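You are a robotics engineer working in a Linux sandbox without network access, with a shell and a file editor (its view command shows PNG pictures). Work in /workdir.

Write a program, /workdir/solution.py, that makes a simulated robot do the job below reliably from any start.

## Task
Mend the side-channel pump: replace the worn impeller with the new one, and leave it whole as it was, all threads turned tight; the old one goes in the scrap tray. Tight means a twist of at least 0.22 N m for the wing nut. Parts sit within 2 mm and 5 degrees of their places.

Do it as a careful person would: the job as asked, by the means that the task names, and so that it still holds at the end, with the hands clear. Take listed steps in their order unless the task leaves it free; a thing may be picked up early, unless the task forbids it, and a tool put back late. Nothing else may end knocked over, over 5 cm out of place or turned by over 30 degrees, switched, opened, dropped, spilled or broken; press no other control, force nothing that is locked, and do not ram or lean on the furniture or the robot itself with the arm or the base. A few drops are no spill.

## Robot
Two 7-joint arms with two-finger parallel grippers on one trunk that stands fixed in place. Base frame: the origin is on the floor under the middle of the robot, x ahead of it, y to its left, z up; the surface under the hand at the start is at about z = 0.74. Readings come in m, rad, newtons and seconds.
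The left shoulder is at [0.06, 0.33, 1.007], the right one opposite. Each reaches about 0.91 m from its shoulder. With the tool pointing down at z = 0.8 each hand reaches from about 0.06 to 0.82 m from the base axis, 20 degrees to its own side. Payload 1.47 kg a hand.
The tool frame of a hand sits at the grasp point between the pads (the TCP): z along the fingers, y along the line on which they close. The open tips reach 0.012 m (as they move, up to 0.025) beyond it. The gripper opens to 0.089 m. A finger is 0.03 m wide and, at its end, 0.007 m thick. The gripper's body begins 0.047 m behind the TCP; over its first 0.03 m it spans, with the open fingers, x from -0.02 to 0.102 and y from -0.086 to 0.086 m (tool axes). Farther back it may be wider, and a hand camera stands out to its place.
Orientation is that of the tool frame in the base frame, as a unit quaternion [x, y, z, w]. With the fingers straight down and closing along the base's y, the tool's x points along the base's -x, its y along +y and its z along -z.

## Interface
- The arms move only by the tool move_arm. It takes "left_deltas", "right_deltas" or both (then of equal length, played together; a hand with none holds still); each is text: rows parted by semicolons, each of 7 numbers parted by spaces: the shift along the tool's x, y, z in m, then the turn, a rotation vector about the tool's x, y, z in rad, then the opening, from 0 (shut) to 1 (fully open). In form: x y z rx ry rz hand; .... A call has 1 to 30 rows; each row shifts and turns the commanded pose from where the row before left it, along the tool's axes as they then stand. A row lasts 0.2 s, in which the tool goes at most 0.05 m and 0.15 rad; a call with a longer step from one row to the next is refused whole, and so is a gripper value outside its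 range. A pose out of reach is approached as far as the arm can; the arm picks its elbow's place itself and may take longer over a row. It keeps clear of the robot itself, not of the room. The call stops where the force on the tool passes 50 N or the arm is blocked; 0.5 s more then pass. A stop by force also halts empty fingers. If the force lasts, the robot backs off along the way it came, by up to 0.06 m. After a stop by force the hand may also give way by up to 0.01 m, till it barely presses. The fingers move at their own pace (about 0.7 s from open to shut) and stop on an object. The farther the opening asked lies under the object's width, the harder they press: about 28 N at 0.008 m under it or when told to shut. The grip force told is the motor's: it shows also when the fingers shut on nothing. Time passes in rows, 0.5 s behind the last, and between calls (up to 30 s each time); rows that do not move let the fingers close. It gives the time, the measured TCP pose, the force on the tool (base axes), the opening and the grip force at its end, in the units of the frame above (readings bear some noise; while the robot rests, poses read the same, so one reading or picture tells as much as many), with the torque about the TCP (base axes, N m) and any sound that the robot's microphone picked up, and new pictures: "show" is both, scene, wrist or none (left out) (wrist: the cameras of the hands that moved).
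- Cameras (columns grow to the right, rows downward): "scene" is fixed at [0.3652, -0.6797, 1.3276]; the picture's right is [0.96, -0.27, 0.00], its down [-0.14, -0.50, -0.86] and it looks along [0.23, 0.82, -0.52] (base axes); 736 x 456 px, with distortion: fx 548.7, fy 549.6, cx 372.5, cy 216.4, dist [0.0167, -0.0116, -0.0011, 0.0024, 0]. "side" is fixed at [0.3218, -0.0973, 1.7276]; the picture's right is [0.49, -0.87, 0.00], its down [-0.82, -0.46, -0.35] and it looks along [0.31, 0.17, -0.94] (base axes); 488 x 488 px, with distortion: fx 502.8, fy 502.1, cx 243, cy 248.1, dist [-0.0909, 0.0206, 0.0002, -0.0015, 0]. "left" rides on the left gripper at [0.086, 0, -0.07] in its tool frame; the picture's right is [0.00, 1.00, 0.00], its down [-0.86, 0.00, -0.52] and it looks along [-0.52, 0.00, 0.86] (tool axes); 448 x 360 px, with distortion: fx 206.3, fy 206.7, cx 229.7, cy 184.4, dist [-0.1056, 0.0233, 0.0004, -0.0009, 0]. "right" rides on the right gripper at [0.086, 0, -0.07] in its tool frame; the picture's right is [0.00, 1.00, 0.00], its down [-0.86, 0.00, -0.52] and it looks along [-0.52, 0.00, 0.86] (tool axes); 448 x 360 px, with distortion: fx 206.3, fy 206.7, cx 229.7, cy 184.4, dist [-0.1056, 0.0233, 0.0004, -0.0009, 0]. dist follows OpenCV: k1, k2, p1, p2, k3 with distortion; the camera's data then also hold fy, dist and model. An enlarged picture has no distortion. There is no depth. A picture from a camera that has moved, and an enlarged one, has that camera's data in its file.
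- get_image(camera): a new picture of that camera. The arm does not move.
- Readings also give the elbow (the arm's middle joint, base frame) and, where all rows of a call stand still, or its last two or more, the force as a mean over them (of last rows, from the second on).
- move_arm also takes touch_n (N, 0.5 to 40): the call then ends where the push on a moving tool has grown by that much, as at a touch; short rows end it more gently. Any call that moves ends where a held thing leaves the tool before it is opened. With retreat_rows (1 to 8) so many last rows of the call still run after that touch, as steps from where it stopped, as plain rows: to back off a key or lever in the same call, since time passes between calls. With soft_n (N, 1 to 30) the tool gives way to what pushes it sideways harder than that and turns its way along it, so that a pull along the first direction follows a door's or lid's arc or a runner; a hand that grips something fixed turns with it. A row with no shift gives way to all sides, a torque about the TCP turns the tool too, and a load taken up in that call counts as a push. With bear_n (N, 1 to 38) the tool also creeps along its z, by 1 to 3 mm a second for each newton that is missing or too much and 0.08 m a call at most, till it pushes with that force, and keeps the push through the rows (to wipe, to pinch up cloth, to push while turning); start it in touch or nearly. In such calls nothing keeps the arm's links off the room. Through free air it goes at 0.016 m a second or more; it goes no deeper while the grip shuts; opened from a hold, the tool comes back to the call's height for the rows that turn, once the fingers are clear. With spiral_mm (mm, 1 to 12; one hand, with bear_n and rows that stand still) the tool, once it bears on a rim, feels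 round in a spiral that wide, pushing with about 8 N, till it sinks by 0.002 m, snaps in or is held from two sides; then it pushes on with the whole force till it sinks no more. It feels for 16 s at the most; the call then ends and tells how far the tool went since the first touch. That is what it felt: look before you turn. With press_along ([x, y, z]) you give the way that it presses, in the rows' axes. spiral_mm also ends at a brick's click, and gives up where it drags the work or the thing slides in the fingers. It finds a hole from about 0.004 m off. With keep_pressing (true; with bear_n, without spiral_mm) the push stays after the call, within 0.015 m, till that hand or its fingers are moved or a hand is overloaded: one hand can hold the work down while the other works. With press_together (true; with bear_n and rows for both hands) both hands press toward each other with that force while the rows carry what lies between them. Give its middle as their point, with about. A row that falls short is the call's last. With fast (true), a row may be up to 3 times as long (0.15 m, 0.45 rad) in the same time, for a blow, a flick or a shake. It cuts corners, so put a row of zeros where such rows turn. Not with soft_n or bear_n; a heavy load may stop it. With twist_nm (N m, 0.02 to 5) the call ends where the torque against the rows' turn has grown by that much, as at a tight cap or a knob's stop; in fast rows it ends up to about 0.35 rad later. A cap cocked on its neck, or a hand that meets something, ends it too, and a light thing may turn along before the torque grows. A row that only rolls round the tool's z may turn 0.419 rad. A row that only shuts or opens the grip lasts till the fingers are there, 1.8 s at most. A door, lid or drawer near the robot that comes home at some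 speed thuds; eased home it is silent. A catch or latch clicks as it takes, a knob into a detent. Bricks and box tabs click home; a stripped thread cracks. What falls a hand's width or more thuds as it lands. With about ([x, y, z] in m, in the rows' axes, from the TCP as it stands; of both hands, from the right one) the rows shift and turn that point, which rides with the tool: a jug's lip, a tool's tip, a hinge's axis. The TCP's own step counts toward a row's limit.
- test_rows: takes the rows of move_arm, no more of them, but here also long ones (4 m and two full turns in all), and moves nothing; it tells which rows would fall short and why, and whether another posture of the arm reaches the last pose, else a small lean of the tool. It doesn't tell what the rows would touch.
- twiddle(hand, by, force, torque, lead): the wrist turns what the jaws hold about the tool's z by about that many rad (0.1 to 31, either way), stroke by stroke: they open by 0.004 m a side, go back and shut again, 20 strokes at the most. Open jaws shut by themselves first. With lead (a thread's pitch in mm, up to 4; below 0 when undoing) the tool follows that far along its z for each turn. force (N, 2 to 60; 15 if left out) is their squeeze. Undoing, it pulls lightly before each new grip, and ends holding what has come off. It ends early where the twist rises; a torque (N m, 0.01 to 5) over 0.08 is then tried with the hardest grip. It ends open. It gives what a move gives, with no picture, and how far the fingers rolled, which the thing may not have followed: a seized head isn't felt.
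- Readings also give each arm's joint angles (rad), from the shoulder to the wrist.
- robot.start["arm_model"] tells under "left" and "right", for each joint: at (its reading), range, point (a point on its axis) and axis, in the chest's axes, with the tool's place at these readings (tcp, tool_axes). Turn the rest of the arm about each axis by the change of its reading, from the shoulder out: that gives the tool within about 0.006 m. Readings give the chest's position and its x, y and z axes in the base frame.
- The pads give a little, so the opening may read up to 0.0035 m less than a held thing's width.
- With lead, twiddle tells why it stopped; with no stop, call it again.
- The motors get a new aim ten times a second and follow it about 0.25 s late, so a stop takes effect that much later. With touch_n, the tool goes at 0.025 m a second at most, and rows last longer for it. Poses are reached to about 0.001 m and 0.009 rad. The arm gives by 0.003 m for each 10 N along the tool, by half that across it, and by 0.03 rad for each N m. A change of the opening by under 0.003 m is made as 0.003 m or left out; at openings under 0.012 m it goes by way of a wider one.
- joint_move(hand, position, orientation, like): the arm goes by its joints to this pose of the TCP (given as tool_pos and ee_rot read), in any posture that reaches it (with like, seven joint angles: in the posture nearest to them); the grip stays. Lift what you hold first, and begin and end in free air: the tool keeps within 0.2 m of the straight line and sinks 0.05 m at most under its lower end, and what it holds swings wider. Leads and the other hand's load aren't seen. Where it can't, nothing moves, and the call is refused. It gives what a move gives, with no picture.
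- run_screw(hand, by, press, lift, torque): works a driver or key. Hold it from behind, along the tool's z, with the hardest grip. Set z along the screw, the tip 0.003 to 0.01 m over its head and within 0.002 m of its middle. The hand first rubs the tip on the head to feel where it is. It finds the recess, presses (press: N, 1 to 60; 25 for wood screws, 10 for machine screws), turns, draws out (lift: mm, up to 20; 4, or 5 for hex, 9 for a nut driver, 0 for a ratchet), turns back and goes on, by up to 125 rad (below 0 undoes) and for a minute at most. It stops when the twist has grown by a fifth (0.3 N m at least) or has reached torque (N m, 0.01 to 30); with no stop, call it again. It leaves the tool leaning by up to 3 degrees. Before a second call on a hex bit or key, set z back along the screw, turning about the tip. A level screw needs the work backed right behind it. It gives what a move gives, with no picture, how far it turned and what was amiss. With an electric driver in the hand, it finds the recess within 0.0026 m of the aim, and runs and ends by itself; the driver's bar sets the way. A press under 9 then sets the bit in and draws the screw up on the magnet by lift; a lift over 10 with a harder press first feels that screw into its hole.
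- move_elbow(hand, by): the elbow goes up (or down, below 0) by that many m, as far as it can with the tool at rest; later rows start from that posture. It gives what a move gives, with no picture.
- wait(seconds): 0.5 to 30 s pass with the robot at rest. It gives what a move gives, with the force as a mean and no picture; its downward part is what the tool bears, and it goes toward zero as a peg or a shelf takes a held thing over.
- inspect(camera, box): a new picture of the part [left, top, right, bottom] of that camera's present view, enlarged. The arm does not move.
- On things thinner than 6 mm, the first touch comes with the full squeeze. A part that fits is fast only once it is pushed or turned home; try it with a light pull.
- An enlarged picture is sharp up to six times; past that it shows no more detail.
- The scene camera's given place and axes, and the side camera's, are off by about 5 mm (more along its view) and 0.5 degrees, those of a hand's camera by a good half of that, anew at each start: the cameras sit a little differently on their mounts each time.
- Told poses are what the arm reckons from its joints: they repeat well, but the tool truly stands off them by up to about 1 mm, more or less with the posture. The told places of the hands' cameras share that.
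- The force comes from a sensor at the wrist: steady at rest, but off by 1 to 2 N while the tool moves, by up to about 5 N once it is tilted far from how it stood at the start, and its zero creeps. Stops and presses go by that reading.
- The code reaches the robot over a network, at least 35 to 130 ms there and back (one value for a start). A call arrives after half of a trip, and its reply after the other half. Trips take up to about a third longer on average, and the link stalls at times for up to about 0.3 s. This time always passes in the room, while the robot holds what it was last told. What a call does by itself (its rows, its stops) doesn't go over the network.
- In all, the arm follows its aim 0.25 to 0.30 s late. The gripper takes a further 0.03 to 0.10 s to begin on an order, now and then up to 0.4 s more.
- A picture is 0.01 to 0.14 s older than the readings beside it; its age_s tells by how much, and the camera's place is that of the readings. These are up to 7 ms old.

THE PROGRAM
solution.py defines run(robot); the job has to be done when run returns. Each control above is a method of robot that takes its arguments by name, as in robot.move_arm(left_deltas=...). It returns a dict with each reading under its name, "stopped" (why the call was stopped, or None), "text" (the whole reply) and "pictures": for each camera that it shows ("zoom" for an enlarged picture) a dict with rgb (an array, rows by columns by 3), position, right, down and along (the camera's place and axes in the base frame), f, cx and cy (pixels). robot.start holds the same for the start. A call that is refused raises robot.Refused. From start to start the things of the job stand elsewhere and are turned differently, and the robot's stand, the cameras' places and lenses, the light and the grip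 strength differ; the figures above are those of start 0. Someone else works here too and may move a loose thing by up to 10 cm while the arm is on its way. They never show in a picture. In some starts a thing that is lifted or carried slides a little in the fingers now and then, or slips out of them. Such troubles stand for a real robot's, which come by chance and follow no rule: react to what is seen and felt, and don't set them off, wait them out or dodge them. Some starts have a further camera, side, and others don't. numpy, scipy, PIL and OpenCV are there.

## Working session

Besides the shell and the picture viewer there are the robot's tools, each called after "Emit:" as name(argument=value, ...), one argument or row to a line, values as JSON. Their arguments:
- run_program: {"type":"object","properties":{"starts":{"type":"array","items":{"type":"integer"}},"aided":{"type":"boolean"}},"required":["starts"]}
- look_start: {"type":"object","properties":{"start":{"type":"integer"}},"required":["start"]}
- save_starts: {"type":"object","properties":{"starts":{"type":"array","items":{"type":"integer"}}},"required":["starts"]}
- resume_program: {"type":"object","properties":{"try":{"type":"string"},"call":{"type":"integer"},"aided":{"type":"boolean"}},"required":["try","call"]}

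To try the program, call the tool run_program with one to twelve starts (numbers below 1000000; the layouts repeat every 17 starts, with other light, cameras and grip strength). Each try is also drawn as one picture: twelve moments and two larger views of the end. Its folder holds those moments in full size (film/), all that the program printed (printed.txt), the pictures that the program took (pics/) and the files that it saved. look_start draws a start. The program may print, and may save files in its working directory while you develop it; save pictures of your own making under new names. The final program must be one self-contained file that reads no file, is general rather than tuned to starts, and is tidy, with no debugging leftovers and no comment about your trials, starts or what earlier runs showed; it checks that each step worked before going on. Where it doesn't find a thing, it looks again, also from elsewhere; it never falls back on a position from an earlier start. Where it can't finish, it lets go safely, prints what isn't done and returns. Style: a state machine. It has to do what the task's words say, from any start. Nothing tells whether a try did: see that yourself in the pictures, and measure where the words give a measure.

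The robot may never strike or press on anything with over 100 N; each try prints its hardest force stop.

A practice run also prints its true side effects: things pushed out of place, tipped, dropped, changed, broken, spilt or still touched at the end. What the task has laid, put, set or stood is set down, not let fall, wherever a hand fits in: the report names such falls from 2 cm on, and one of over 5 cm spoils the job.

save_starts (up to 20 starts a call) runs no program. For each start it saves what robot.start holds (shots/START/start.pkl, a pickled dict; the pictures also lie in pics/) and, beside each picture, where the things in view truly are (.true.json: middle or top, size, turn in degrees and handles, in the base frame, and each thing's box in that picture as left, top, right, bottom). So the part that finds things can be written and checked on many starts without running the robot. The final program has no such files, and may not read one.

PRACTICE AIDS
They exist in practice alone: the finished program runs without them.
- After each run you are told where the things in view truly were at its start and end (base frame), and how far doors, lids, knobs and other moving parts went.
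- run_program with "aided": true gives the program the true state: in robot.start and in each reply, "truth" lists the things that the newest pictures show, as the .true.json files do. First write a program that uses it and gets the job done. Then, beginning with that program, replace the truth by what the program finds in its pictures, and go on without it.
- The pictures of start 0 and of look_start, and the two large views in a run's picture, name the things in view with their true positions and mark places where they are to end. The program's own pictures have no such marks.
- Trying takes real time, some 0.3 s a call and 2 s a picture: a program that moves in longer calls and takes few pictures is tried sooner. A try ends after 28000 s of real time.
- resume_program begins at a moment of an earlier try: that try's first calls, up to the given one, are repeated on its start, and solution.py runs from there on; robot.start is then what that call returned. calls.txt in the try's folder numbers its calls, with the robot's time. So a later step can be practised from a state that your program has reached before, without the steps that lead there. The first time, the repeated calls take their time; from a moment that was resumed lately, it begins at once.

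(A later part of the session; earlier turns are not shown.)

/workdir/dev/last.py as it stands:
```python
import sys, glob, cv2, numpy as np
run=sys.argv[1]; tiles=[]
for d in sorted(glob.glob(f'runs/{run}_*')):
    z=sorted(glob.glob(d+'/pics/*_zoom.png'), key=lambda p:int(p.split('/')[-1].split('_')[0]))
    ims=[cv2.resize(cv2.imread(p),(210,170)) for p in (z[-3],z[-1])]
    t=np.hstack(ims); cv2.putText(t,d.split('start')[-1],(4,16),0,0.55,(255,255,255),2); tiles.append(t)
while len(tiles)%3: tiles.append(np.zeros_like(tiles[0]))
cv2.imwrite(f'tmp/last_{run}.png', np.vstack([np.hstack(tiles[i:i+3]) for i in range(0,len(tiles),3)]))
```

```bash
cd /workdir && cp solution.py tmp/solution_run043.py && python dev/last.py 043; ls tmp/last_043.png; ls runs/043_start724 runs/043_start724/film | head -40; sed -n 620,1130p solution.py
```

```text
tmp/last_043.png
runs/043_start724:
calls.txt
film
film.png
pics
printed.txt
solution.py

runs/043_start724/film:
00_0s.png
01_35s.png
02_60s.png
03_96s.png
04_124s.png
05_181s.png
06_227s.png
07_316s.png
08_393s.png
09_541s.png
10_636s.png
11_728s.png
    def upright(self, place, wind):
        """The pose in which the held part stands on a place while the hand has this wind."""
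        return level(place, self.bearing(place) + self.sign * wind - yaw_and_lean(inverse(self.held))[0])

    def standing(self, place):
        """The tool pose that stands the held part on a place. A part that was taken lying is tipped
        up as far as the hand can lean over to its own side.
        """
        if self.askew() < 30 * DEG:
            return self.upright(place, self.easy_wind()) @ inverse(self.held)
        pitch, _ = tipping(self.held, self.part.most_pitch)
        tool = self.over(place, wind=90 * DEG) @ pose(turn=(0, pitch, 0))
        tool[:3, 3] += place - apply(tool @ self.held, self.part.shape.middle)
        return lifted(tool, place[2] - self.lowest(tool))

    def let_go(self):
        """Note that the held part has left the hand where it is now."""
        part, self.part = self.part, None
        part.at = part.below(self.tool @ self.held)
        return part

    # ---- rows

    def row(self, shift=(0, 0, 0), turn=NO_TURN):
        return (*shift, *turn, min(1.0, self.jaws / FULL_OPENING))

    def rows_along(self, poses):
        return [self.row((inverse(a) @ b)[:3, 3], turn_between(a, b)) for a, b in zip(poses, poses[1:])]

    def rows_to(self, goal, step):
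        """Rows of a straight move to a pose, rolling the way that the wrist can go."""
        start = self.tool
        (yaw, lean), (end_yaw, end_lean) = yaw_and_lean(start), yaw_and_lean(goal)
        shift, turn = goal[:3, 3] - start[:3, 3], wrapped(end_yaw - yaw)
        if abs(turn) > 5 * DEG or np.linalg.norm(shift) > 0.05:
            turn = (self.sign * (self.wind(goal) - self.wound())
                    + self.bearing(goal[:3, 3]) - self.bearing(start[:3, 3]))
        swing = abs(turn) + np.linalg.norm(end_lean - lean)
        count = max(1, math.ceil(np.linalg.norm(shift) / step), math.ceil(swing / 0.145))
        return self.rows_along([pointing(start[:3, 3] + t * shift, yaw + t * turn, lean + t * (end_lean - lean))
                                for t in np.linspace(0, 1, count + 1)])

    def rows_to_roll(self, angle, advance=0.0, step=0.4):
        count = max(1, math.ceil(abs(angle) / step))
        return [self.row((0, 0, advance / count), (0, 0, angle / count))] * count

    def play(self, rows, **options):
        """Run the rows, and tell whether a touch, twist or spiral that was asked for ended them."""
        for first in range(0, len(rows), 30):
            text = "; ".join(" ".join(f"{value:.6f}" for value in row) for row in rows[first:first + 30])
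            self.reading = self.robot.move_arm(**{f"{self.side}_deltas": text}, **options)
            stopped = self.reading["stopped"] or ""
            if self.part and ("left the tool" in stopped or self.opening < 2 * MM):
                raise Trouble(f"the {self.let_go().name} slipped out of the fingers")
            if "asked" in stopped or "spiral_mm" in options:
                return True
            if stopped:
                raise Trouble(stopped)
        return False

    # ---- moves

    def move(self, goal, step=0.045, **options):
        touched = self.play(self.rows_to(goal, step), **options)
        if not touched and not options and np.linalg.norm(self.tool[:3, 3] - goal[:3, 3]) > 0.01:
            self.fell_short = True
            raise Trouble(f"the {self.side} arm fell short of its aim")
        return touched

    def shift(self, vector):
        """Shift the arm's aim, also where something holds the tool back, and come to rest."""
        self.play([self.row(self.tool[:3, :3].T @ vector), self.row(), self.row()])

    def settle(self, goal):
        """Move to a pose, and take out what the joints' friction leaves."""
        self.move(goal, 0.02)
        for _ in range(4):
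            error = inverse(self.tool) @ goal
            turn = turn_between(self.tool, goal)
            if np.abs(error[:3, 3] / (1, 1, 4)).max() < 0.3 * MM and np.abs(turn).max() < 0.35 * DEG:
                break
            self.play([self.row(0.7 * error[:3, 3], 0.7 * turn)])

    def aloft(self, tool):
        """The pose, raised if need be to a height that clears everything on the bench."""
        return self.leant_out(lifted(tool, max(0.0, TRAVEL_Z - tool[2, 3], CLEAR_Z - self.lowest(tool))))

    def travel(self, goal, jaws=None):
        """Go to a pose, or over it, clear of everything on the bench."""
        step = 0.03 if self.part else 0.045
        if self.aloft(self.tool)[2, 3] > self.tool[2, 3] + 0.005:
            self.move(self.aloft(self.tool), step)
        if slant(self.tool) > MOST_SLANT:
            self.move(self.aloft(self.over(self.tool[:3, 3], wind=self.wind(self.tool))), step)
        self.jaws = jaws or self.jaws
        goal = self.aloft(goal)
        roll = self.sign * (self.wound() - self.wind(goal))
        if abs(roll) > 1 + 4 * apart(goal, self.tool):
            self.play(self.rows_to_roll(roll, step=0.25 if self.part else 0.4))
        if apart(goal, self.tool) > 0.05:
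            self.raise_elbow()
        self.move(goal, step)
        self.raise_elbow()

    def elbow_swing(self):
        """How far the elbow stands out of the upright plane through shoulder and tool."""
        bearing = self.bearing(self.tool[:3, 3])
        return abs((self.read("elbow") - self.shoulder) @ (-math.sin(bearing), math.cos(bearing), 0))

    def raise_elbow(self):
        """Undo the sideways creep of the elbow that comes with rolling the wrist."""
        if self.elbow_swing() > 0.1:
            self.reading = self.robot.move_elbow(hand=self.side, by=0.2)

    def contorted(self):
        """Whether the arm needs a new posture: it fell short, its wrist has flipped or its shoulder wound up."""
        joints = self.read("joint angles")
        return self.fell_short or joints[5] < 0 or abs(joints[0] + self.sign * self.bearing(self.tool[:3, 3])) > 1.2

    def take_posture(self, goal):
        """Go by the joints to a pose, with the elbow up and the wrist in the arm's plane."""
        self.fell_short = False
        like = [-self.sign * self.bearing(goal[:3, 3]), 0.5, 0, 1.6, 0, 1.1, self.wind(goal) - math.pi]
        self.reading = self.robot.joint_move(
            hand=self.side, position=goal[:3, 3].tolist(),
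            orientation=Rotation.from_matrix(goal[:3, :3]).as_quat().tolist(), like=like)

    def set_jaws(self, opening):
        self.jaws = opening
        self.play([self.row()])

    def release(self):
        """Open the fingers. A hand that has tipped a part up backs off slowly, as that may lean on it."""
        self.let_go()
        self.set_jaws(min(FULL_OPENING, self.opening + 0.020))
        if slant(self.tool) > MOST_SLANT:
            self.move(self.tool @ pose((0, 0, -0.07)), 0.007)

    # ---- pictures

    def look(self, centre=None, radius=None, past_part=False):
        """An enlarged picture of a ball round a point, or one of the camera's whole view."""
        if not self.at_rest:
            self.pause()
        size = np.array(self.lens["rgb"].shape[1::-1])
        box = np.array([(0, 0), size])
        if centre is not None:
            seen = apply(inverse(self.tool @ self.camera), centre)
            flat = seen[:2] / max(seen[2], 0.01)
            k1, k2 = self.lens["dist"][:2]
            bend = 1 + k1 * min(flat @ flat, 2) + k2 * min(flat @ flat, 2) ** 2
            pixel = np.clip((self.lens["cx"], self.lens["cy"]) + self.lens["f"] * bend * flat, 0, size)
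            half = size / size[1] * max(30, self.lens["f"] * radius / max(seen[2], 0.01))
            box = np.clip([pixel - half, pixel + half], 0, size)
        picture = self.robot.inspect(camera=self.side, box=[int(edge) for edge in box.flat])["pictures"]["zoom"]
        screens = [(gripper_shape(round(self.opening, 3)), self.tool)]
        if past_part:
            screens.append((self.part.shape, self.tool @ self.held))
        if self.bench_tint is None and centre is None:
            tint = View(picture, self.mount, screens).tint
            self.bench_tint = np.median(tint[:len(tint) // 2].reshape(-1, 2), axis=0)
        if self.bench_tint is None:
            self.look()
        return View(picture, self.mount, screens, self.bench_tint)


# ---------------------------------------------------------------- the things on the bench

# A way to hold a part: the width in the jaws and how far it may differ, the tool's pose in the part's
# frame, and the cost of having to put the part down and take it anew before it can be fitted.
Grip = collections.namedtuple("Grip", "width slack tool detour")


def righting_cost(tool):
    """How little a grip helps to set a part upright."""
    return 6 * tipping(inverse(tool), 68 * DEG)[1] ** 0.7


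def axis_grip(width, z, yaw, pitch=0, slide=0, past=0):
    """A grip given in mm and degrees. The jaws close to `width` on the part's axis at the height z,
    turned by `yaw` about that axis and by `pitch` about their own line, which brings the camera up.
    The fingers stand `slide` to the camera's side of that point and reach `past` it.
    """
    tool = (pointing((0, 0, z * MM), yaw * DEG) @ pose(turn=(0, pitch * DEG, 0))
            @ pose((slide * MM, 0, past * MM - fingertip(width * MM))))
    return Grip(width * MM, 4 * MM, tool, 4 + righting_cost(tool) if pitch else 0)


def boss_grips(width, z, yaws=range(0, 360, 10)):
    """Grips of a round boss from above, with the fingertips at the height z; the straight ones first."""
    return [axis_grip(width, z + 9 * abs(math.sin(pitch * DEG)), yaw, pitch, 6 * np.sign(pitch))
            for pitch in (0, 12, -12, 24, -24) for yaw in yaws]


def pinches(shape, at):
    """Grips of any two facing spots of a shape as it lies. They get a hemmed-in part into the open."""
    for yaw, pitch in itertools.product(range(0, 360, 15), (0, 30, -30)):
        frame = inverse(at) @ pointing(apply(at, shape.middle), yaw * DEG) @ pose(turn=(0, pitch * DEG, 0))
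        points = apply(inverse(frame), shape.points)
        for slide, depth in itertools.product((-11, 0, 11), (6, 10, 14, 18)):
            tips = np.array([slide * MM, 0, points[:, 2].min() + depth * MM])
            between = points[(abs(points[:, 0] - tips[0]) < 0.016) & (points[:, 2] < tips[2])] - tips
            if not len(between):
                continue
            low, high = between[:, 1].min(), between[:, 1].max()
            spots = np.array([between[abs(between[:, 1] - side) < MM].mean(0) for side in (low, high)])
            skew = math.atan2(np.linalg.norm((spots[1] - spots[0])[::2]), high - low)
            inset = min(0.015 - abs(spots[:, 0]).max(), -spots[:, 2].max(), 5 * MM)
            if skew < 30 * DEG and inset > 2 * MM and 3 * MM < high - low < 0.066:
                tool = frame @ pose(tips + (0, (low + high) / 2, -fingertip(high - low)))
                yield Grip(high - low, 0.4 * (high - low), tool, 11 + 5 * skew - 700 * inset + righting_cost(tool))


FLANGE_GRIPS = [axis_grip(85, 3, yaw, 145, 0, 6) for yaw in (90, 270)]
PLATE_GRIPS = boss_grips(42, 8) + FLANGE_GRIPS
COVER_GRIPS = (boss_grips(36, 21.5) + FLANGE_GRIPS
               + [axis_grip(36, 34.5, yaw, pitch, 0, 4) for yaw in range(0, 360, 15) for pitch in (90, -90)])
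IMPELLER_GRIPS = (boss_grips(24, 16)
                  + [axis_grip(24, 29.5, yaw, pitch, 0, 6) for yaw in range(0, 360, 15) for pitch in (90, -90)]
                  + [axis_grip(62.5, 6.7, yaw, pitch, 0, 6) for yaw in range(15, 360, 30)
                     for pitch in (45, 70, 110, 135, 160, -45, -160)])
NUT_GRIPS = (boss_grips(17, 2.5, (0, 180))
             + [axis_grip(17, 5, yaw, pitch, 8 * np.sign(pitch), 3)
                for yaw in (0, 180) for pitch in (60, 90, -60, -90)]
             + [axis_grip(38.8, 16, yaw, *way) for yaw in (90, 270)
                for way in ((107, -4, 3.3), (119, 0, 4.5), (135, 7, 2.5), (-119, 0, 4.5),
                            *((pitch, 0, 5) for pitch in (-80, -45, -12, 12, 35, 60, 80, 160)))])


class Thing:
    """Something on the bench, with the pose in which it was last seen or left. A dark thing has
    a `contrast` under 1, as pictures show fewer of its edges.
    """

    def __init__(self, name, shape, period, tint, tint_spread, contrast=1.0):
        self.name, self.shape, self.period, self.contrast = name, shape, period * DEG, contrast
        self.tint, self.tint_spread = np.array(tint), np.array(tint_spread)
        self.at = self.seat = self.twin = None
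        self.tilts = ()

    def has_tint(self, tints):
        return np.linalg.norm((tints - self.tint) / self.tint_spread, axis=-1) < 1

    def is_twin(self, at):
        return self.twin is not None and np.linalg.norm(at[:3, 3] - self.twin.at[:3, 3]) < 0.012

    def turns(self, at):
        """The pose at all the turns about the vertical that look different."""
        middle = pose(apply(at, self.shape.middle) if tilt(at) > 4 * DEG else at[:3, 3])
        return [middle @ level(yaw=yaw) @ inverse(middle) @ at
                for yaw in np.arange(0, (2 * math.pi if tilt(at) > 4 * DEG else self.period) - 1e-6, 6 * DEG)]

    def tumbles(self, place, floor):
        """Poses over a place, all round, in which the thing may have come to lie on a floor."""
        poses = []
        for angle, roll in itertools.product(self.tilts, np.arange(6) * self.period / 6):
            lying = pose(turn=(angle * DEG, 0, 0)) @ level(yaw=roll) @ pose(-self.shape.middle)
            middle = (*place[:2], floor - self.shape.lowest(lying))
            poses += [level(middle, yaw * DEG) @ lying for yaw in range(0, 360, 12)]
        return poses

    def seen_at(self, at):
        """Note a pose, as the one of its look-alikes that is turned least from the last."""
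        if self.at is not None:
            alikes = [at @ level(yaw=yaw) for yaw in np.arange(0, 2 * math.pi - 1e-6, self.period)]
            at = min(alikes, key=lambda alike: np.linalg.norm(turn_between(self.at, alike)))
        self.at = at

    def in_line(self, at):
        """Whether a pose is on the axis of the thing's seat in the pump."""
        return self.seat is not None and apart(at, self.seat) < 3 * MM and tilt(at) < 4 * DEG


class Part(Thing):
    """A part of the pump. Its foot meets a stud or the shaft at the height `entry`; `tilts` are
    the angles by which it may lie tipped after a fall; at `most_pitch` the wrist of a hand that
    sets it up again is still clear of the bench.
    """

    def __init__(self, *thing, grips, entry, tilts, most_pitch):
        super().__init__(*thing)
        self.grips, self.entry, self.tilts, self.most_pitch = grips, BENCH + entry * MM, tilts, most_pitch * DEG

    def seated(self):
        return self.in_line(self.at) and abs(self.at[2, 3] - self.seat[2, 3]) < 2.5 * MM

    def in_place(self):
        """Whether the part is seated and turned as its seat is, give or take some vanes."""
        return self.seated() and abs(wrapped(heading(self.at) - heading(self.seat), VANE_STEP)) < 3.5 * DEG

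    def below(self, at):
        """Where to look first for the part, once it has left the fingers at this pose."""
        return level((*at[:2, 3], self.seat[2, 3] if self.in_line(at) else BENCH), heading(at))


# ---------------------------------------------------------------- finding, taking and putting down

REST = np.array((0.58, 0.48))
LOOKOUT_Z = BENCH + 0.23
LOOKOUTS = np.array([(0.56, 0.10), (0.46, -0.05), (0.46, 0.32), (0.62, 0.32), (0.46, -0.25), (0.62, -0.22)])
PUMP_TILES = [(x, y, 0.04) for x in (-0.04, 0.04) for y in (-0.07, 0, 0.07)]
PUMP_FLOORS = BENCH + np.array([7, 33, 59]) * MM


class Bench:
    """The two hands and the things they work on."""

    def __init__(self, robot):
        self.hands = [Hand(robot, "left"), Hand(robot, "right")]
        self.worker = self.chosen = self.hands[0]
        orange, grey = ((0.80, -0.92), (0.25, 0.40)), ((0.25, 0.03), (0.15, 0.18))
        self.pump = Thing("pump", CLOSED_PUMP, 360, *orange)
        self.tray = Thing("scrap tray", TRAY_SHAPE, 180, (1.30, -0.07), (0.50, 0.25))
        lid = dict(entry=STUD_TOP, tilts=(6, 18, 32, 48, 130, 160, 178), most_pitch=80)
        self.cover = Part("cover", COVER_SHAPE, 180, *orange, grips=COVER_GRIPS, **lid)
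        self.plate = Part("port plate", PLATE_SHAPE, 180, *grey, grips=PLATE_GRIPS, **lid)
        wheel = dict(grips=IMPELLER_GRIPS, entry=SHAFT_TOP, tilts=(10, 35, 60, 90, 143, 175), most_pitch=72)
        self.worn = Part("worn impeller", IMPELLER_SHAPE, 60, (0.46, -0.18), (0.20, 0.22), 0.82, **wheel)
        self.new = Part("new impeller", IMPELLER_SHAPE, 60, (0.46, -0.83), (0.20, 0.38), **wheel)
        self.nuts = [Part("wing nut", NUT_SHAPE, 180, *grey, grips=NUT_GRIPS, entry=STUD_TOP,
                          tilts=(10, 35, 62, 90, 119, 150, 178), most_pitch=68) for _ in STUDS]
        self.nuts[0].twin, self.nuts[1].twin = self.nuts[::-1]
        self.things = [self.pump, self.tray, self.cover, self.plate, self.worn, self.new, *self.nuts]
        self.overviews = []
        self.misses = []

    # ---- sharing the work

    @staticmethod
    def rest(hand):
        """Move a hand out of the way, to its own side, where there is room to take a new posture."""
        goal = hand.over(REST * (1, hand.sign), LOOKOUT_Z, hand.easy_wind())
        try:
            if apart(goal, hand.tool) > 0.02:
                hand.travel(goal)
        finally:
            if hand.contorted():
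                hand.take_posture(goal)

    def hand_for(self, place, z=TRAVEL_Z):
        """The hand for a place: the worker at the pump, else the chosen one if it reaches, else the nearer."""
        if self.pump.at is not None and np.linalg.norm(self.pump.at[:2, 3] - place[:2]) < 0.1:
            return self.worker
        if self.chosen.serves(place, z):
            return self.chosen
        return min(self.hands, key=lambda hand: np.linalg.norm(hand.shoulder[:2] - place[:2]))

    def use(self, hand):
        for other in self.hands:
            if other is not hand or (hand.contorted() and not hand.part):
                self.rest(other)
        return hand

    # ---- what lies where

    def others(self, thing):
        return [other for other in self.things if other is not thing and other.at is not None]

    def scenery(self, thing):
        return [(other.shape, other.at) for other in self.others(thing)]

    def in_tray(self, at):
        return self.tray.at is not None and (abs((inverse(self.tray.at) @ at)[:2, 3]) < (0.056, 0.066)).all()

    def at_pump(self, part, at):
        """Whether a pose puts a part on the pump or close by it."""
        return part.shape.gap(at, self.pump.shape, self.pump.at) < 0.01

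    # ---- finding

    def hover(self, place, z=TRAVEL_Z, wind=None):
        """Bring an empty, open hand over a place, rolled as little as it takes to see well."""
        hand = self.use(self.hand_for(place, z))
        if wind is None:
            wind = EASY_WIND if hand.wound() < math.pi else 2 * math.pi - EASY_WIND
        hand.travel(hand.over(place, z, wind), FULL_OPENING)
        return hand

    def close_views(self, thing, near):
        """Close pictures of a pose, one at a time, first from the side on which the least is in the way."""
        middle = apply(near, thing.shape.middle)
        z = max(TRAVEL_Z, middle[2] + 1.3 * thing.shape.radius)
        hand = self.hand_for(middle, z)

        def bother(wind):
            tool = hand.over(middle, z, wind)
            seen = in_sight(apply(near, thing.shape.core), (tool @ hand.camera)[:3, 3], self.scenery(thing))
            return abs(wind - hand.wound()) + 2 * self.strain(hand, tool) - 20 * seen.mean()

        for wind in sorted(np.array([35, 125, 235, 325]) * DEG, key=bother):
            yield self.hover(middle, z, wind).look(middle, thing.shape.radius + 0.015)

    def grounded(self, thing, at, eye):
        """The pose, slid along the line of sight onto the bench or the tray's floor; None if the
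        thing has to be resting on something else.
        """
        floor = BENCH + (4 * MM if thing is not self.tray and self.in_tray(at) else 0)
        if tilt(at) < 4 * DEG:
            at = level(at[:3, 3], heading(at))
        sight, drop = at[:3, 3] - eye, floor - thing.shape.lowest(at)
        at = pose(sight * drop / sight[2]) @ at
        sunk = any(thing.shape.gap(at, *other) < -3 * MM for other in self.scenery(thing))
        return at if abs(drop) < (3 * MM if sunk else 0.012) else None

    def laid(self, thing, at, eye):
        """The pose of a fallen thing: on the bench if it is near that, and on a side unless it is propped up."""
        shape = thing.shape
        lying, resting = (self.grounded(thing, each, eye) for each in (at, shape.resting(at)))
        if lying is None or resting is None:
            return at if lying is None else lying
        propped = (apply(lying, shape.middle)[2] > apply(resting, shape.middle)[2] + 3 * MM
                   or any(shape.gap(lying, *other) < 3 * MM for other in self.scenery(thing)))
        return lying if propped else resting

    def sight(self, thing, near):
        """Look closely for a thing near a pose. Note its pose and tell True if it is there."""
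        shape, views = thing.shape, self.close_views(thing, near)
        view = next(views)
        at = view.recognise(thing, near, 0.02, LOOSE, [max(BENCH, shape.lowest(near))])
        if view.likeness(thing, at) < GOOD_MATCH:
            return False
        standing = self.grounded(thing, at, view.eye) if tilt(at) < 4 * DEG else None
        if standing is not None:
            at = fit([view], shape, standing, STANDING)
        elif not thing.in_line(at):
            second = next(views)
            poses = at, second.best_fit(shape, [at], 0.012, LOOSE)
            likeness = view.likeness(thing, poses[0]), second.likeness(thing, poses[1])
            if sum(likeness) < GOOD_MATCH + SURE_MATCH:
                return False
            at = poses[np.argmax(likeness)]
            middle = crossing((view, second), [apply(each, shape.middle) for each in poses])
            at = self.laid(thing, pose(middle - apply(at, shape.middle)) @ at, (view.eye + second.eye) / 2)
        thing.seen_at(at)
        return True

    def overlook(self, place):
        """Take a wide picture from high over a place; returns the hand that took it."""
        hand = self.hover(place, LOOKOUT_Z)
        self.overviews.append(hand.look())
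        return hand

    def may_lie(self, thing, view, place):
        """Whether a place is on the bench, within reach, and not a drawing on the leaflet. Behind
        the pump, bare bench has to show round the place, or to have shown in it before.
        """
        if place[0] < 0.25 or all(hand.lean_needed(hand.over(place, LOOKOUT_Z)) > 35 * DEG for hand in self.hands):
            return False
        behind = 0.0 if self.pump.at is None else place[0] - self.pump.at[0, 3]
        within, around = (ring(radius, 0, sides=32) + (*place[:2], BENCH)
                          for radius in (0.008, thing.shape.radius + 0.008))
        return (behind < 0.07
                or (behind < 0.15 and any(earlier.bare_share(within) > 0.5 for earlier in self.overviews))
                or view.bare_share(around[in_sight(around, view.eye, view.screens + self.scenery(thing))]) > 0.5)

    def patches(self, thing):
        """Places in the last wide picture that have the thing's colour and aren't on other, larger things."""
        view = self.overviews[-1]
        screens = view.screens + [(shape, at) for shape, at in self.scenery(thing) if shape is not NUT_SHAPE]
        places = (view.on_plane(pixel, BENCH + thing.shape.middle[2]) for pixel in view.patches(thing))
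        return itertools.islice((place for place in places if self.may_lie(thing, view, place)
                                 and in_sight(place[None], view.eye, screens)[0]), 5)

    def spots(self, thing, hand, places, floors=(BENCH,)):
        """The poses at which the thing seems to lie round these places, the likeliest first."""
        found = []
        for place in places:
            view = hand.look(place, thing.shape.radius + 0.03)
            foot = view.on_plane(view.project(place)[0], floors[0] + thing.shape.middle[2])
            at = view.recognise(thing, level((*foot[:2], floors[0])), 0.04, STANDING, floors)
            if self.may_lie(thing, view, at[:3, 3]):
                found.append((view.likeness(thing, at), at))
                if found[-1][0] > SURE_MATCH:
                    break
        return [at for likeness, at in sorted(found, key=lambda pair: -pair[0]) if likeness > POOR_MATCH]

    def search(self, thing, start):
        """Poses at which the thing may lie: round a start, on the pump, and from one lookout after the other."""
        hand = self.overlook(np.array([min(start[0], 0.62), start[1]]))
        yield from self.spots(thing, hand, self.patches(thing))
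        if thing.tilts and thing.at is not None:
            tiles = sorted(apply(self.pump.at, PUMP_TILES), key=lambda tile: np.linalg.norm(tile - start))
            for wind in (35 * DEG, 215 * DEG):
                yield from self.spots(thing, self.hover(self.pump.at[:3, 3], BENCH + 0.18, wind), tiles, PUMP_FLOORS)
        for place in sorted(LOOKOUTS, key=lambda place: np.linalg.norm(place - start[:2])):
            hand = self.overlook(place)
            yield from self.spots(thing, hand, self.patches(thing))

    def locate(self, thing):
        """Find a thing: where it was last, or else round about."""
        if thing.at is not None and self.sight(thing, thing.at):
            return
        start = self.worker.tool if thing.at is None else thing.at
        for at in self.search(thing, start[:3, 3]):
            try:
                if self.sight(thing, at):
                    return
            except Trouble as trouble:
                print(f"trouble: {trouble}")
        raise Trouble(f"the {thing.name} wasn't found")

    @staticmethod
    def measure_in_hand(hand):
        """See how the held part lies in the fingers."""
        part = hand.part
        view = hand.look(apply(hand.tool @ hand.held, part.shape.middle), part.shape.radius + 0.004)
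        tool = hand.tool
        at = fit([view], part.shape, tool @ hand.held, IN_JAWS, tool)
        if view.match(part.shape, at) < SURE_MATCH:
            swings = [tool @ nudged(hand.held, np.array([0, 0, slide * MM, 0, swing * DEG, spin * DEG]))
                      for slide in (0, 5) for swing in range(-24, 25, 8) for spin in (-10, 0, 10)]
```

```bash
cd /workdir && sed -n 1130,1700p solution.py
```

```text
                      for slide in (0, 5) for swing in range(-24, 25, 8) for spin in (-10, 0, 10)]
            fits = [fit([view], part.shape, swing, IN_JAWS, tool) for swing in view.sweep(part.shape, swings, 0.01)]
            at = max([at, *fits], key=lambda at: view.match(part.shape, at))
        if part.shape is IMPELLER_SHAPE:
            at = max((at, at @ level(yaw=VANE_STEP)), key=lambda at: view.match(BORE_SHAPE, at))
        if view.match(part.shape, at) < POOR_MATCH:
            return False
        hand.held = inverse(tool) @ at
        return True

    # ---- taking

    def gaps(self, tool, opening, part):
        """How near the gripper comes to the things other than the part."""
        gripper = gripper_shape(round(opening, 3))
        return np.array([gripper.gap(tool, *other) for other in self.scenery(part)])

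    @staticmethod
    def strain(hand, tool):
        """How far a pose is from the easy ones, which keep the camera on the robot's side."""
        wind = hand.wind(tool)
        if not LEAST_WIND < wind < MOST_WIND:
            return 1000.0
        return abs(min(wind, 2 * math.pi - wind) - EASY_WIND)

    def best_grip(self, hand, part, goal):
        """The grip, and the play of the open jaws, that suit how the part lies and where it is to go."""

        def effort(grip, play):
            tool = part.at @ grip.tool
            if slant(tool) > MOST_SLANT:
                return math.inf
            misses = sum(apart(tool, miss) < 0.015 and np.linalg.norm(turn_between(tool, miss)) < 0.4
                         for miss in self.misses)
            return (grip.detour + 1.5 * slant(tool) + 8 * hand.lean_needed(tool) + 5 * misses - 80 * play
                    + self.strain(hand, tool) + 0.15 * abs(hand.wind(tool) - hand.wound())
                    + (0 if goal is None else min(self.strain(hand, goal @ grip.tool), 4)))

        def risk(grip, play):
            tool = part.at @ grip.tool
            sunk = min(0, gripper_shape(round(grip.width, 3)).lowest(tool) - BENCH + 1.5 * MM,
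                       *self.gaps(tool, grip.width, part))
            near = np.maximum(0, 7 * MM - self.gaps(tool, grip.width + play, part))
            return (0.2 * near @ near + 2 * sunk ** 2) / MM ** 2

        options = itertools.product([*part.grips, *pinches(part.shape, part.at)], (0.020, 0.010))
        best, least = None, 500
        for cost, option in sorted(((effort(*option), option) for option in options), key=lambda pair: pair[0]):
            if cost < least and cost + risk(*option) < least:
                best, least = option, cost + risk(*option)
        if best is None:
            raise Trouble(f"the {part.name} can't be gripped as it lies")
        return best

    def take(self, hand, part, goal=None):
        """Grip a part that has just been seen, and lift it. Tell whether it is held squarely."""
        grip, play = self.best_grip(self.use(hand), part, goal)
        tool = part.at @ grip.tool
        self.misses.append(tool)
        tool = lifted(hand.leant_out(tool), 0.015 * hand.lean_needed(tool))
        before = hand.aloft(tool @ pose((0, 0, min(-0.02, (TRAVEL_Z - tool[2, 3]) / tool[2, 2]))))
        hand.travel(before, grip.width + play)
        if hand.move(tool, 0.005, touch_n=6) and hand.tool[2, 3] > tool[2, 3] + 3 * MM:
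            hand.move(before)
            raise Trouble(f"the fingers met something on their way to the {part.name}")
        hand.set_jaws(0.0)
        if abs(hand.opening - grip.width) > grip.slack:
            hand.set_jaws(grip.width + play)
            hand.move(before)
            raise Trouble(f"the fingers didn't close on the {part.name}")
        hand.part, hand.held = part, inverse(hand.tool) @ part.at
        hand.held[1, 3] = inverse(grip.tool)[1, 3]
        self.lift_off(hand)
        self.misses.clear()
        return not grip.detour and hand.askew() < 5 * DEG

    def lift_off(self, hand):
        """If the held part is at the pump, draw it up, clear of the studs or the shaft."""
        part = hand.part
        if not self.at_pump(part, hand.tool @ hand.held):
            return
        way = hand.tool[:3, 2] / hand.tool[2, 2] if slant(hand.tool) > 20 * DEG else UP
        for _ in range(4):
            rise = max(0.0, part.entry + 4 * MM - hand.lowest(hand.tool))
            if not hand.move(hand.leant_out(pose(rise * way) @ hand.tool), 0.005, touch_n=15):
                return
            hand.shift(np.array([*np.clip(0.2 * MM * hand.force[:2], -MM, MM), -MM]))
        hand.release()
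        raise Trouble(f"the {part.name} sticks")

    # ---- putting down

    def free_spots(self, hand, hands):
        """Bare pieces of bench that suit the held part and that these hands reach, from the pump outward."""
        part = hand.part
        room = max(0.03, float(np.linalg.norm(part.shape.corners[:, :2], axis=1).max())) + 0.028
        spots = np.array([(x, y, BENCH) for x in np.arange(0.33, self.pump.at[0, 3], 0.015)
                          for y in np.arange(-0.3, 0.5, 0.015)])
        for shape, at in self.scenery(part):
            spots = spots[shape.clearance(apply(inverse(at), spots + 0.005 * UP)) > room]
        disc = np.vstack([ring(share * (room - 0.005), 0, sides=16) for share in (0.2, 0.5, 0.75, 1)])
        tried = []
        for spot in sorted(spots, key=lambda spot: np.linalg.norm(spot - self.pump.at[:3, 3] + (0.05, 0, 0))):
            tool = hand.standing(spot)
            if (all(other.serves(spot, TRAVEL_Z + 0.08) for other in hands) and hand.reaches(tool)
                    and all(np.linalg.norm(spot - other) > room for other in tried)
                    and self.gaps(tool, hand.opening + 0.02, part).min() > 0.012
                    and any(view.bare_share(spot + disc) == 1 for view in self.overviews)):
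                tried.append(spot)
                yield spot

    @staticmethod
    def set_down(hand, place):
        """Lower the held part onto a place and let it go; tell False if something is in the way."""
        tool = hand.leant_out(hand.standing(place))
        tool = lifted(tool, place[2] - hand.lowest(tool))
        hand.travel(tool)
        hand.move(hand.leant_out(lifted(tool, 0.042)), 0.02)
        hand.move(lifted(tool, -0.008), 0.005, touch_n=3)
        if hand.tool[2, 3] > tool[2, 3] + 0.010:
            return False
        hand.release()
        return True

    def park(self, hand, taker=None):
        """Put the held part down on a free piece of the bench, where another hand may take it over."""
        spots = self.free_spots(hand, [hand, taker or hand])
        if not any(self.set_down(hand, spot) for spot in itertools.islice(spots, 4)):
            raise Trouble(f"the {hand.part.name} couldn't be put down")

    def bring(self, part, hand, goal=None):
        """Get a part that has just been seen squarely into this hand, by way of the bench if need be."""
        self.chosen = hand
        for _ in range(5):
            holder = self.hand_for(part.at[:3, 3])
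            if self.take(holder, part, goal if holder is hand else None) and holder is hand:
                return
            self.park(holder, hand)
            self.locate(part)
        raise Trouble(f"the {part.name} can't be got squarely into the {hand.side} hand")


# ---------------------------------------------------------------- the job

TIGHT = 0.42          # N m, well over the 0.22 N m that is asked
RAMP = 0.7            # N m for each rad that a nut is turned on once it bears on the cover
FREE_RUN = 5.7 * MM   # how far a nut that has just taken can be run down without meeting the cover
NUT_OPENING = 0.047   # lets the wings pass between the pads
HUB_GRIP, WING_GRIP = (2.5 * MM, 17 * MM), (13 * MM, 4 * MM)   # height of the tips, width in the jaws
UNDO, SCREW_ON = -1, 1
TRIES = 12


class State(enum.Enum):
    """The steps of the job, in their order."""
    SURVEY = "find the pump, the tray and the new impeller"
    CALIBRATE = "measure the pump and the hand's camera"
    UNDO_NUTS = "take the wing nuts off"
    LIFT_COVER = "take the cover off"
    LIFT_PLATE = "take the port plate off"
    SCRAP_WORN = "put the worn impeller in the scrap tray"
    FIT_NEW = "put the new impeller on the shaft"
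    FIT_PLATE = "put the port plate back"
    FIT_COVER = "put the cover back"
    RUN_NUTS_ON = "screw the wing nuts on"
    TIGHTEN = "tighten the wing nuts"
    DONE = "done"


class Repair:
    """The state machine. A state ends in the next one, or raises Trouble and is entered again;
    each one starts from what it sees, so that it picks up after a slip or a moved thing.
    """

    def __init__(self, robot):
        self.faults = Trouble, robot.Refused, ValueError, cv2.error
        self.bench = Bench(robot)
        self.state = State.SURVEY
        self.nuts_left = []

    @property
    def hand(self):
        return self.bench.worker

    def run(self):
        troubles = 0
        while self.state is not State.DONE and troubles < TRIES:
            self.bench.chosen = self.hand
            try:
                following = getattr(self, self.state.name.lower())()
                if following is not self.state:
                    print(f"done: {self.state.value}")
                self.state, troubles = following, 0
            except self.faults as trouble:
                print(f"trouble: {trouble}")
                troubles += 1
                self.empty_hands()
        for hand in self.bench.hands:
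            self.attempt(self.bench.rest, hand)
        if self.state is not State.DONE:
            steps = list(State)
            print("not done:", "; ".join(step.value for step in steps[steps.index(self.state):-1]))

    def attempt(self, action, *arguments, **options):
        try:
            action(*arguments, **options)
        except self.faults as trouble:
            print(f"trouble: {trouble}")

    def empty_hands(self):
        """Put down what is held, and loosen the fingers."""
        for hand in self.bench.hands:
            if hand.part:
                self.attempt(self.bench.lift_off, hand)
            if hand.part:
                self.attempt(self.bench.park, hand)
            if hand.part:
                self.attempt(hand.move, lifted(hand.tool, BENCH - hand.tool[2, 3]), 0.01, touch_n=4)
            if hand.part:
                hand.let_go()
            if hand.jaws == 0:
                self.attempt(hand.set_jaws, max(NUT_OPENING, hand.opening + 0.015))

    def with_each_nut(self, action, state, following):
        """Deal with one more nut; go on to the following state after the last."""
        self.nuts_left = self.nuts_left or list(self.bench.nuts)
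        action(self.nuts_left[0])
        self.nuts_left.pop(0)
        return state if self.nuts_left else following

    # ---- the states

    def survey(self):
        bench = self.bench
        left, right = bench.hands
        self.attempt(right.take_posture, right.over(REST * (1, -1), LOOKOUT_Z))
        left.take_posture(left.over(LOOKOUTS[0], LOOKOUT_Z))
        for place in LOOKOUTS[:3]:
            hand = bench.overlook(place)
            for thing in (bench.pump, bench.new, bench.tray):
                if thing.at is None:
                    thing.at = next(iter(bench.spots(thing, hand, bench.patches(thing))), None)
        bench.locate(bench.pump)
        bench.worker = min(bench.hands, key=lambda hand: np.linalg.norm(hand.shoulder - bench.pump.at[:3, 3]))
        return State.CALIBRATE

    def calibrate(self):
        """Fit the camera's mount to pictures of the pump from all round, then place the seats."""
        bench, pump = self.bench, self.bench.pump
        middle = apply(pump.at, CLOSED_PUMP.middle)
        views = [bench.hover(middle, TRAVEL_Z + rise, wind * DEG).look(middle, 0.075)
                 for rise, wind in ((0.07, 35), (0, 35), (0, 125), (0, 215), (0.07, 215), (0, 305))]
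        mount, at = fit_mount(views, CLOSED_PUMP, pump.at)
        if np.median([view.match(CLOSED_PUMP, at) for view in views]) < GOOD_MATCH:
            bench.locate(pump)
            raise Trouble("the pictures of the pump don't agree")
        self.hand.mount = mount
        bench.overviews += views
        pump.at, pump.shape = level((*at[:2, 3], BENCH), heading(at)), OPEN_PUMP
        for part, z in ((bench.cover, COVER_Z), (bench.plate, PLATE_Z), (bench.worn, IMPELLER_Z)):
            part.at = part.seat = lifted(pump.at, z * MM)
        for nut, y in zip(bench.nuts, STUDS):
            nut.at = pump.at @ level((0, y * MM, NUT_Z * MM))
        return State.UNDO_NUTS

    def undo_nuts(self):
        return self.with_each_nut(self.take_nut_off, State.UNDO_NUTS, State.LIFT_COVER)

    def lift_cover(self):
        self.bench.locate(self.bench.cover)
        self.put_aside(self.bench.cover)
        return State.LIFT_PLATE

    def lift_plate(self):
        self.bench.locate(self.bench.plate)
        self.put_aside(self.bench.plate)
        return State.SCRAP_WORN

    def scrap_worn(self):
        bench, worn, tray = self.bench, self.bench.worn, self.bench.tray
        if tray.at is None:
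            bench.locate(tray)
        hand = bench.chosen = bench.hand_for(tray.at[:3, 3])
        bench.locate(worn)
        if not bench.in_tray(worn.at):
            bench.bring(worn, hand)
            self.lay_in_tray(hand)
            bench.locate(worn)
            bench.locate(tray)
        if not bench.in_tray(worn.at):
            raise Trouble("the worn impeller isn't in the tray")
        return State.FIT_NEW

    def fit_new(self):
        if self.bench.new.seat is None:
            self.measure_shaft()
        self.put_in(self.bench.new)
        return State.FIT_PLATE

    def fit_plate(self):
        self.put_in(self.bench.plate)
        return State.FIT_COVER

    def fit_cover(self):
        self.put_in(self.bench.cover)
        return State.RUN_NUTS_ON

    def run_nuts_on(self):
        return self.with_each_nut(self.run_nut_on, State.RUN_NUTS_ON, State.TIGHTEN)

    def tighten(self):
        return self.with_each_nut(self.tighten_nut, State.TIGHTEN, State.DONE)

    # ---- cover, plate and impellers

    def put_aside(self, part):
        """Put a part that has just been seen on the bench, unless it stands there already."""
        bench = self.bench
        if part.at[2, 3] > BENCH + MM or tilt(part.at) > 4 * DEG or bench.at_pump(part, part.at):
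            hand = bench.hand_for(part.at[:3, 3])
            bench.take(hand, part)
            bench.park(hand, self.hand)

    def lay_in_tray(self, hand):
        """Look at the tray past the held part, and set that down in its middle."""
        bench, tray = self.bench, self.bench.tray
        middle = apply(tray.at, TRAY_SHAPE.middle)
        hand.travel(hand.over(middle, BENCH + 0.17, hand.easy_wind()))
        view = hand.look(middle, 0.19, past_part=True)
        guesses = [pose((x, y, 0)) @ at for at in tray.turns(tray.at)
                   for x, y in itertools.product((-0.06, 0, 0.06), repeat=2)]
        at = view.best_fit(TRAY_SHAPE, guesses, 0.04, STANDING)
        tray.at = at if view.likeness(tray, at) > POOR_MATCH else None
        if tray.at is None or not bench.set_down(hand, tray.at[:3, 3] + 4 * MM * UP):
            tray.at = None
            raise Trouble("the tray isn't where it was")

    def measure_shaft(self):
        """See that the housing is empty, and which way the shaft's flats stand."""
        bench, pump = self.bench, self.bench.pump
        top = apply(pump.at, SHAFT_SHAPE.middle)
        view = bench.hover(top).look(top, 0.02)
        at = view.best_fit(SHAFT_SHAPE, bench.new.turns(pump.at), 0.003, STANDING)
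        if view.match(SHAFT_SHAPE, at) < GOOD_MATCH:
            raise Trouble("the bare shaft isn't seen")
        bench.new.seat = level(pump.at[:3, 3] + IMPELLER_Z * MM * UP, heading(at))

    def put_in(self, part):
        bench = self.bench
        bench.locate(part)
        if not part.in_place():
            bench.bring(part, self.hand, None if part is bench.new else part.seat)
            self.insert(part)
            bench.locate(part)
        if not part.in_place():
            raise Trouble(f"the {part.name} doesn't sit in its place")

    def line_up(self, seat, height):
        """Hold the part on a seat's axis, its foot at this height."""
        hand = self.hand
        hand.settle(lifted(seat, height - seat[2, 3]) @ inverse(hand.held))

    def check_hold(self):
        if not self.bench.measure_in_hand(self.hand) or self.hand.askew() > 7 * DEG:
            raise Trouble(f"the {self.hand.part.name} lies badly in the fingers")

    def insert(self, part):
        """Lower the held part over the studs or the shaft onto its seat, and let it go."""
        hand = self.hand

        def nearest_seat():
            if part is not self.bench.new:
                return part.seat
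            return min((part.seat @ level(yaw=k * part.period) for k in range(6)),
                       key=lambda seat: self.bench.strain(hand, seat @ inverse(hand.held))
                       + 0.3 * abs(hand.wind(seat @ inverse(hand.held)) - hand.wound()))

        hand.travel(nearest_seat() @ inverse(hand.held))
        for feel_round in (False, False, True):
            self.check_hold()
            self.line_up(nearest_seat(), part.entry + 3 * MM)
            if self.lower(part, feel_round):
                return hand.release()
            self.bench.lift_off(hand)
        raise Trouble(f"the {part.name} doesn't go in")

    def lower(self, part, feel_round):
        """Go down, giving way to sideways pushes; tell whether the part came to its seat."""
        hand = self.hand

        def gap():
            return (hand.tool @ hand.held)[2, 3] - part.seat[2, 3]

        unloaded = hand.force
        for push in (6, 9, 12):
            hand.move(lifted(hand.tool, -gap() - 5 * MM), 0.003, touch_n=push)
            if gap() < 2.5 * MM:
                return True
            hand.shift(np.zeros(3))
            hand.shift(np.array([*np.clip(0.25 * MM * (hand.force - unloaded)[:2], -MM, MM), 0]))
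        if feel_round:
            hand.play([hand.row()] * 3, bear_n=10, spiral_mm=3)
        return gap() < 2.5 * MM

    # ---- the wing nuts

    def see_on_stud(self, nut):
        """Look for a nut on its stud, and tell whether it is there. The first look places the stud."""
        if nut.seat is not None and not nut.in_line(nut.at):
            return False
        middle = apply(nut.at, NUT_SHAPE.middle)
        view = self.bench.hover(middle).look(middle, 0.028)
        at = view.best_fit(NUT_SHAPE, nut.turns(nut.at), 0.008, STANDING if nut.seat is None else LOOSE)
        if view.match(NUT_SHAPE, at) < GOOD_MATCH:
            return False
        if nut.seat is None:
            nut.seat = at
        if nut.in_line(at):
            nut.at = level((*nut.seat[:2, 3], at[2, 3]), heading(at))
        return nut.in_line(at)

    def wind_left(self, wind, way):
        """How far the wrist can still roll from this wind, the given way."""
        return wind - LEAST_WIND if way * self.hand.sign > 0 else MOST_WIND - wind

    def reach_for(self, nut, grip, way):
        """Bring the open fingers round a nut on its stud, rolled back for a long stroke.
        Returns the rows that take out the last error and shut them.
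        """
        hand = self.hand
        tools = [nut.at @ pointing((0, 0, grip[0] + fingertip(grip[1])), yaw) for yaw in (0, math.pi)]
        tool = max(tools, key=lambda tool: self.wind_left(hand.wind(tool), way)
                   if LEAST_WIND - 2 * DEG < hand.wind(tool) < MOST_WIND + 2 * DEG else 0)
        hand.jaws = NUT_OPENING
        hand.play([hand.row()] + hand.rows_to_roll(hand.sign * (hand.wound() - hand.wind(tool))))
        if np.linalg.norm(hand.tool[:3, 3] - tool[:3, 3]) > 0.015:
            hand.move(tool, 0.015)
        rows = hand.rows_to(tool, 0.015)
        hand.jaws = 0.0
        return rows + [hand.row()], hand.wind(tool)

    def note_turn(self, nut, angle):
        """Follow a turn of the nut in the fingers, which is positive when it is screwed on."""
        z = max(nut.seat[2, 3], nut.at[2, 3] - PITCH * angle / (2 * math.pi))
        nut.at = level((*nut.seat[:2, 3], z), heading(self.hand.tool))

    def check_grip(self, grip):
        if abs(self.hand.opening - grip[1]) > 4 * MM:
            raise Trouble("the fingers didn't close on the wing nut")

    def stroke(self, nut, grip, way):
        """Give a nut half a turn, or as much of it as the wrist can, and keep hold."""
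        hand = self.hand
        rows, wind = self.reach_for(nut, grip, way)
        angle = way * min(math.pi, self.wind_left(wind, way))
        jammed = hand.play(rows + hand.rows_to_roll(angle, PITCH * angle / (2 * math.pi)), touch_n=20)
        self.check_grip(grip)
        self.note_turn(nut, hand.sign * (wind - hand.wound()))
        if jammed:
            raise Trouble("a wing nut doesn't turn freely")

    def comes_off(self, nut):
        """Pull lightly at the nut in the fingers. If the thread holds it, ease off again."""
        hand = self.hand
        height, force = hand.tool[2, 3], min(0.5, hand.force[2])
        hand.shift(4 * MM * UP)
        if hand.tool[2, 3] > height + 1.5 * MM and hand.force[2] > force - 2.5:
            if not hand.part:
                hand.part, hand.held = nut, inverse(nut.grips[0].tool)
            return True
        hand.play([hand.row((0, 0, 4 * MM))])
        return False

    def take_if_loose(self, nut):
        """Grip a nut that sits high on its stud, and lift it unless the thread holds it."""
        self.hand.play(self.reach_for(nut, HUB_GRIP, SCREW_ON)[0])
        self.check_grip(HUB_GRIP)
        self.comes_off(nut)

    def take_nut_off(self, nut):
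        if not self.see_on_stud(nut):
            if nut.seat is None:
                raise Trouble("a wing nut isn't seen on its stud")
            self.bench.locate(nut)
        if not nut.in_line(nut.at):
            return self.put_aside(nut)
        if nut.seated():
            self.stroke(nut, WING_GRIP, UNDO)
        else:
            self.take_if_loose(nut)
        for _ in range(20):
            if self.hand.part:
                return self.bench.park(self.hand)
            self.stroke(nut, HUB_GRIP, UNDO)
            if nut.at[2, 3] > nut.entry - 2 * MM:
                self.comes_off(nut)
        raise Trouble("a wing nut doesn't come off")

    def start_thread(self, nut):
        """Set the held nut on its stud and turn it until a light pull shows that the thread took."""
        hand = self.hand
        wind = LEAST_WIND + 200 * DEG if hand.sign > 0 else MOST_WIND - 200 * DEG
        hand.travel(hand.over(nut.seat[:3, 3], wind=wind))
        for dx, dy in ((0, 0), (0, 0), (1, 0), (-1, 0), (0, 1), (0, -1)):
            self.check_hold()
            place = nut.seat[:3, 3] + (dx * MM, dy * MM, 0)
            self.line_up(hand.upright(place, wind), nut.entry + 3 * MM)
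            hand.move(lifted(hand.tool, -8 * MM), 0.0015, touch_n=3)
            foot = hand.tool @ hand.held
            turning = [foot @ level((0, 0, -PITCH * angle / (2 * math.pi)), -angle) @ inverse(hand.held)
                       for angle in np.linspace(0, 200 * DEG, 26)]
            hand.play([hand.row((0, 0, 1.2 * MM))] + hand.rows_along(turning), twist_nm=0.25)
            if not self.comes_off(nut):
                hand.let_go()
                nut.at = level(nut.seat[:3, 3] + (FREE_RUN + 0.6 * MM) * UP, heading(nut.at))
                return
        raise Trouble("a wing nut's thread doesn't take")

    def run_nut_on(self, nut):
        """Screw a nut down until it is just short of the cover."""
        hand = self.hand
        if not self.see_on_stud(nut):
            self.bench.locate(nut)
        if nut.in_line(nut.at):
            self.take_if_loose(nut)
        else:
            self.bench.bring(nut, hand)
        free_run = nut.at[2, 3] - nut.seat[2, 3] - 1.5 * MM
        if hand.part:
            self.start_thread(nut)
            free_run = FREE_RUN
        for _ in range(int(free_run / (PITCH / 2))):
            self.stroke(nut, WING_GRIP, SCREW_ON)
        hand.set_jaws(NUT_OPENING)

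    def turn_tight(self, nut):
        """Turn a nut by its wings, in ever smaller steps, until it is tight or the wrist goes no further.
        Returns the twist that the wrist feels.
        """
        hand = self.hand
        rows, wind = self.reach_for(nut, WING_GRIP, SCREW_ON)
        unloaded = hand.read("wrist_torque")[2]
        hand.play(rows)
        self.check_grip(WING_GRIP)
        twist, step = 0.0, 3 * DEG
        while twist < TIGHT and step < self.wind_left(hand.wound(), SCREW_ON) and hand.opening < 0.008:
            hand.play(hand.rows_to_roll(step, PITCH * step / (2 * math.pi), 0.15))
            twist = hand.read("wrist_torque")[2] - unloaded
            if twist > TIGHT - 0.1:
                twist = hand.twist(4) - unloaded
            step = max(4 * DEG, (TIGHT - max(0.0, twist)) / RAMP)
        self.note_turn(nut, hand.sign * (wind - hand.wound()))
        hand.set_jaws(NUT_OPENING)
        return twist

    def tighten_nut(self, nut):
        if not self.see_on_stud(nut):
            self.run_nut_on(nut)
        for _ in range(8):
            twist = self.turn_tight(nut)
            if twist >= TIGHT:
                break
        if twist < 0.75 * TIGHT:
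            raise Trouble("a wing nut doesn't get tight")
        if not (self.see_on_stud(nut) and nut.seated()):
            raise Trouble("a wing nut isn't down on the cover")
        print(f"a wing nut is tight at {twist:.2f} N m")


def run(robot):
    Repair(robot).run()
```

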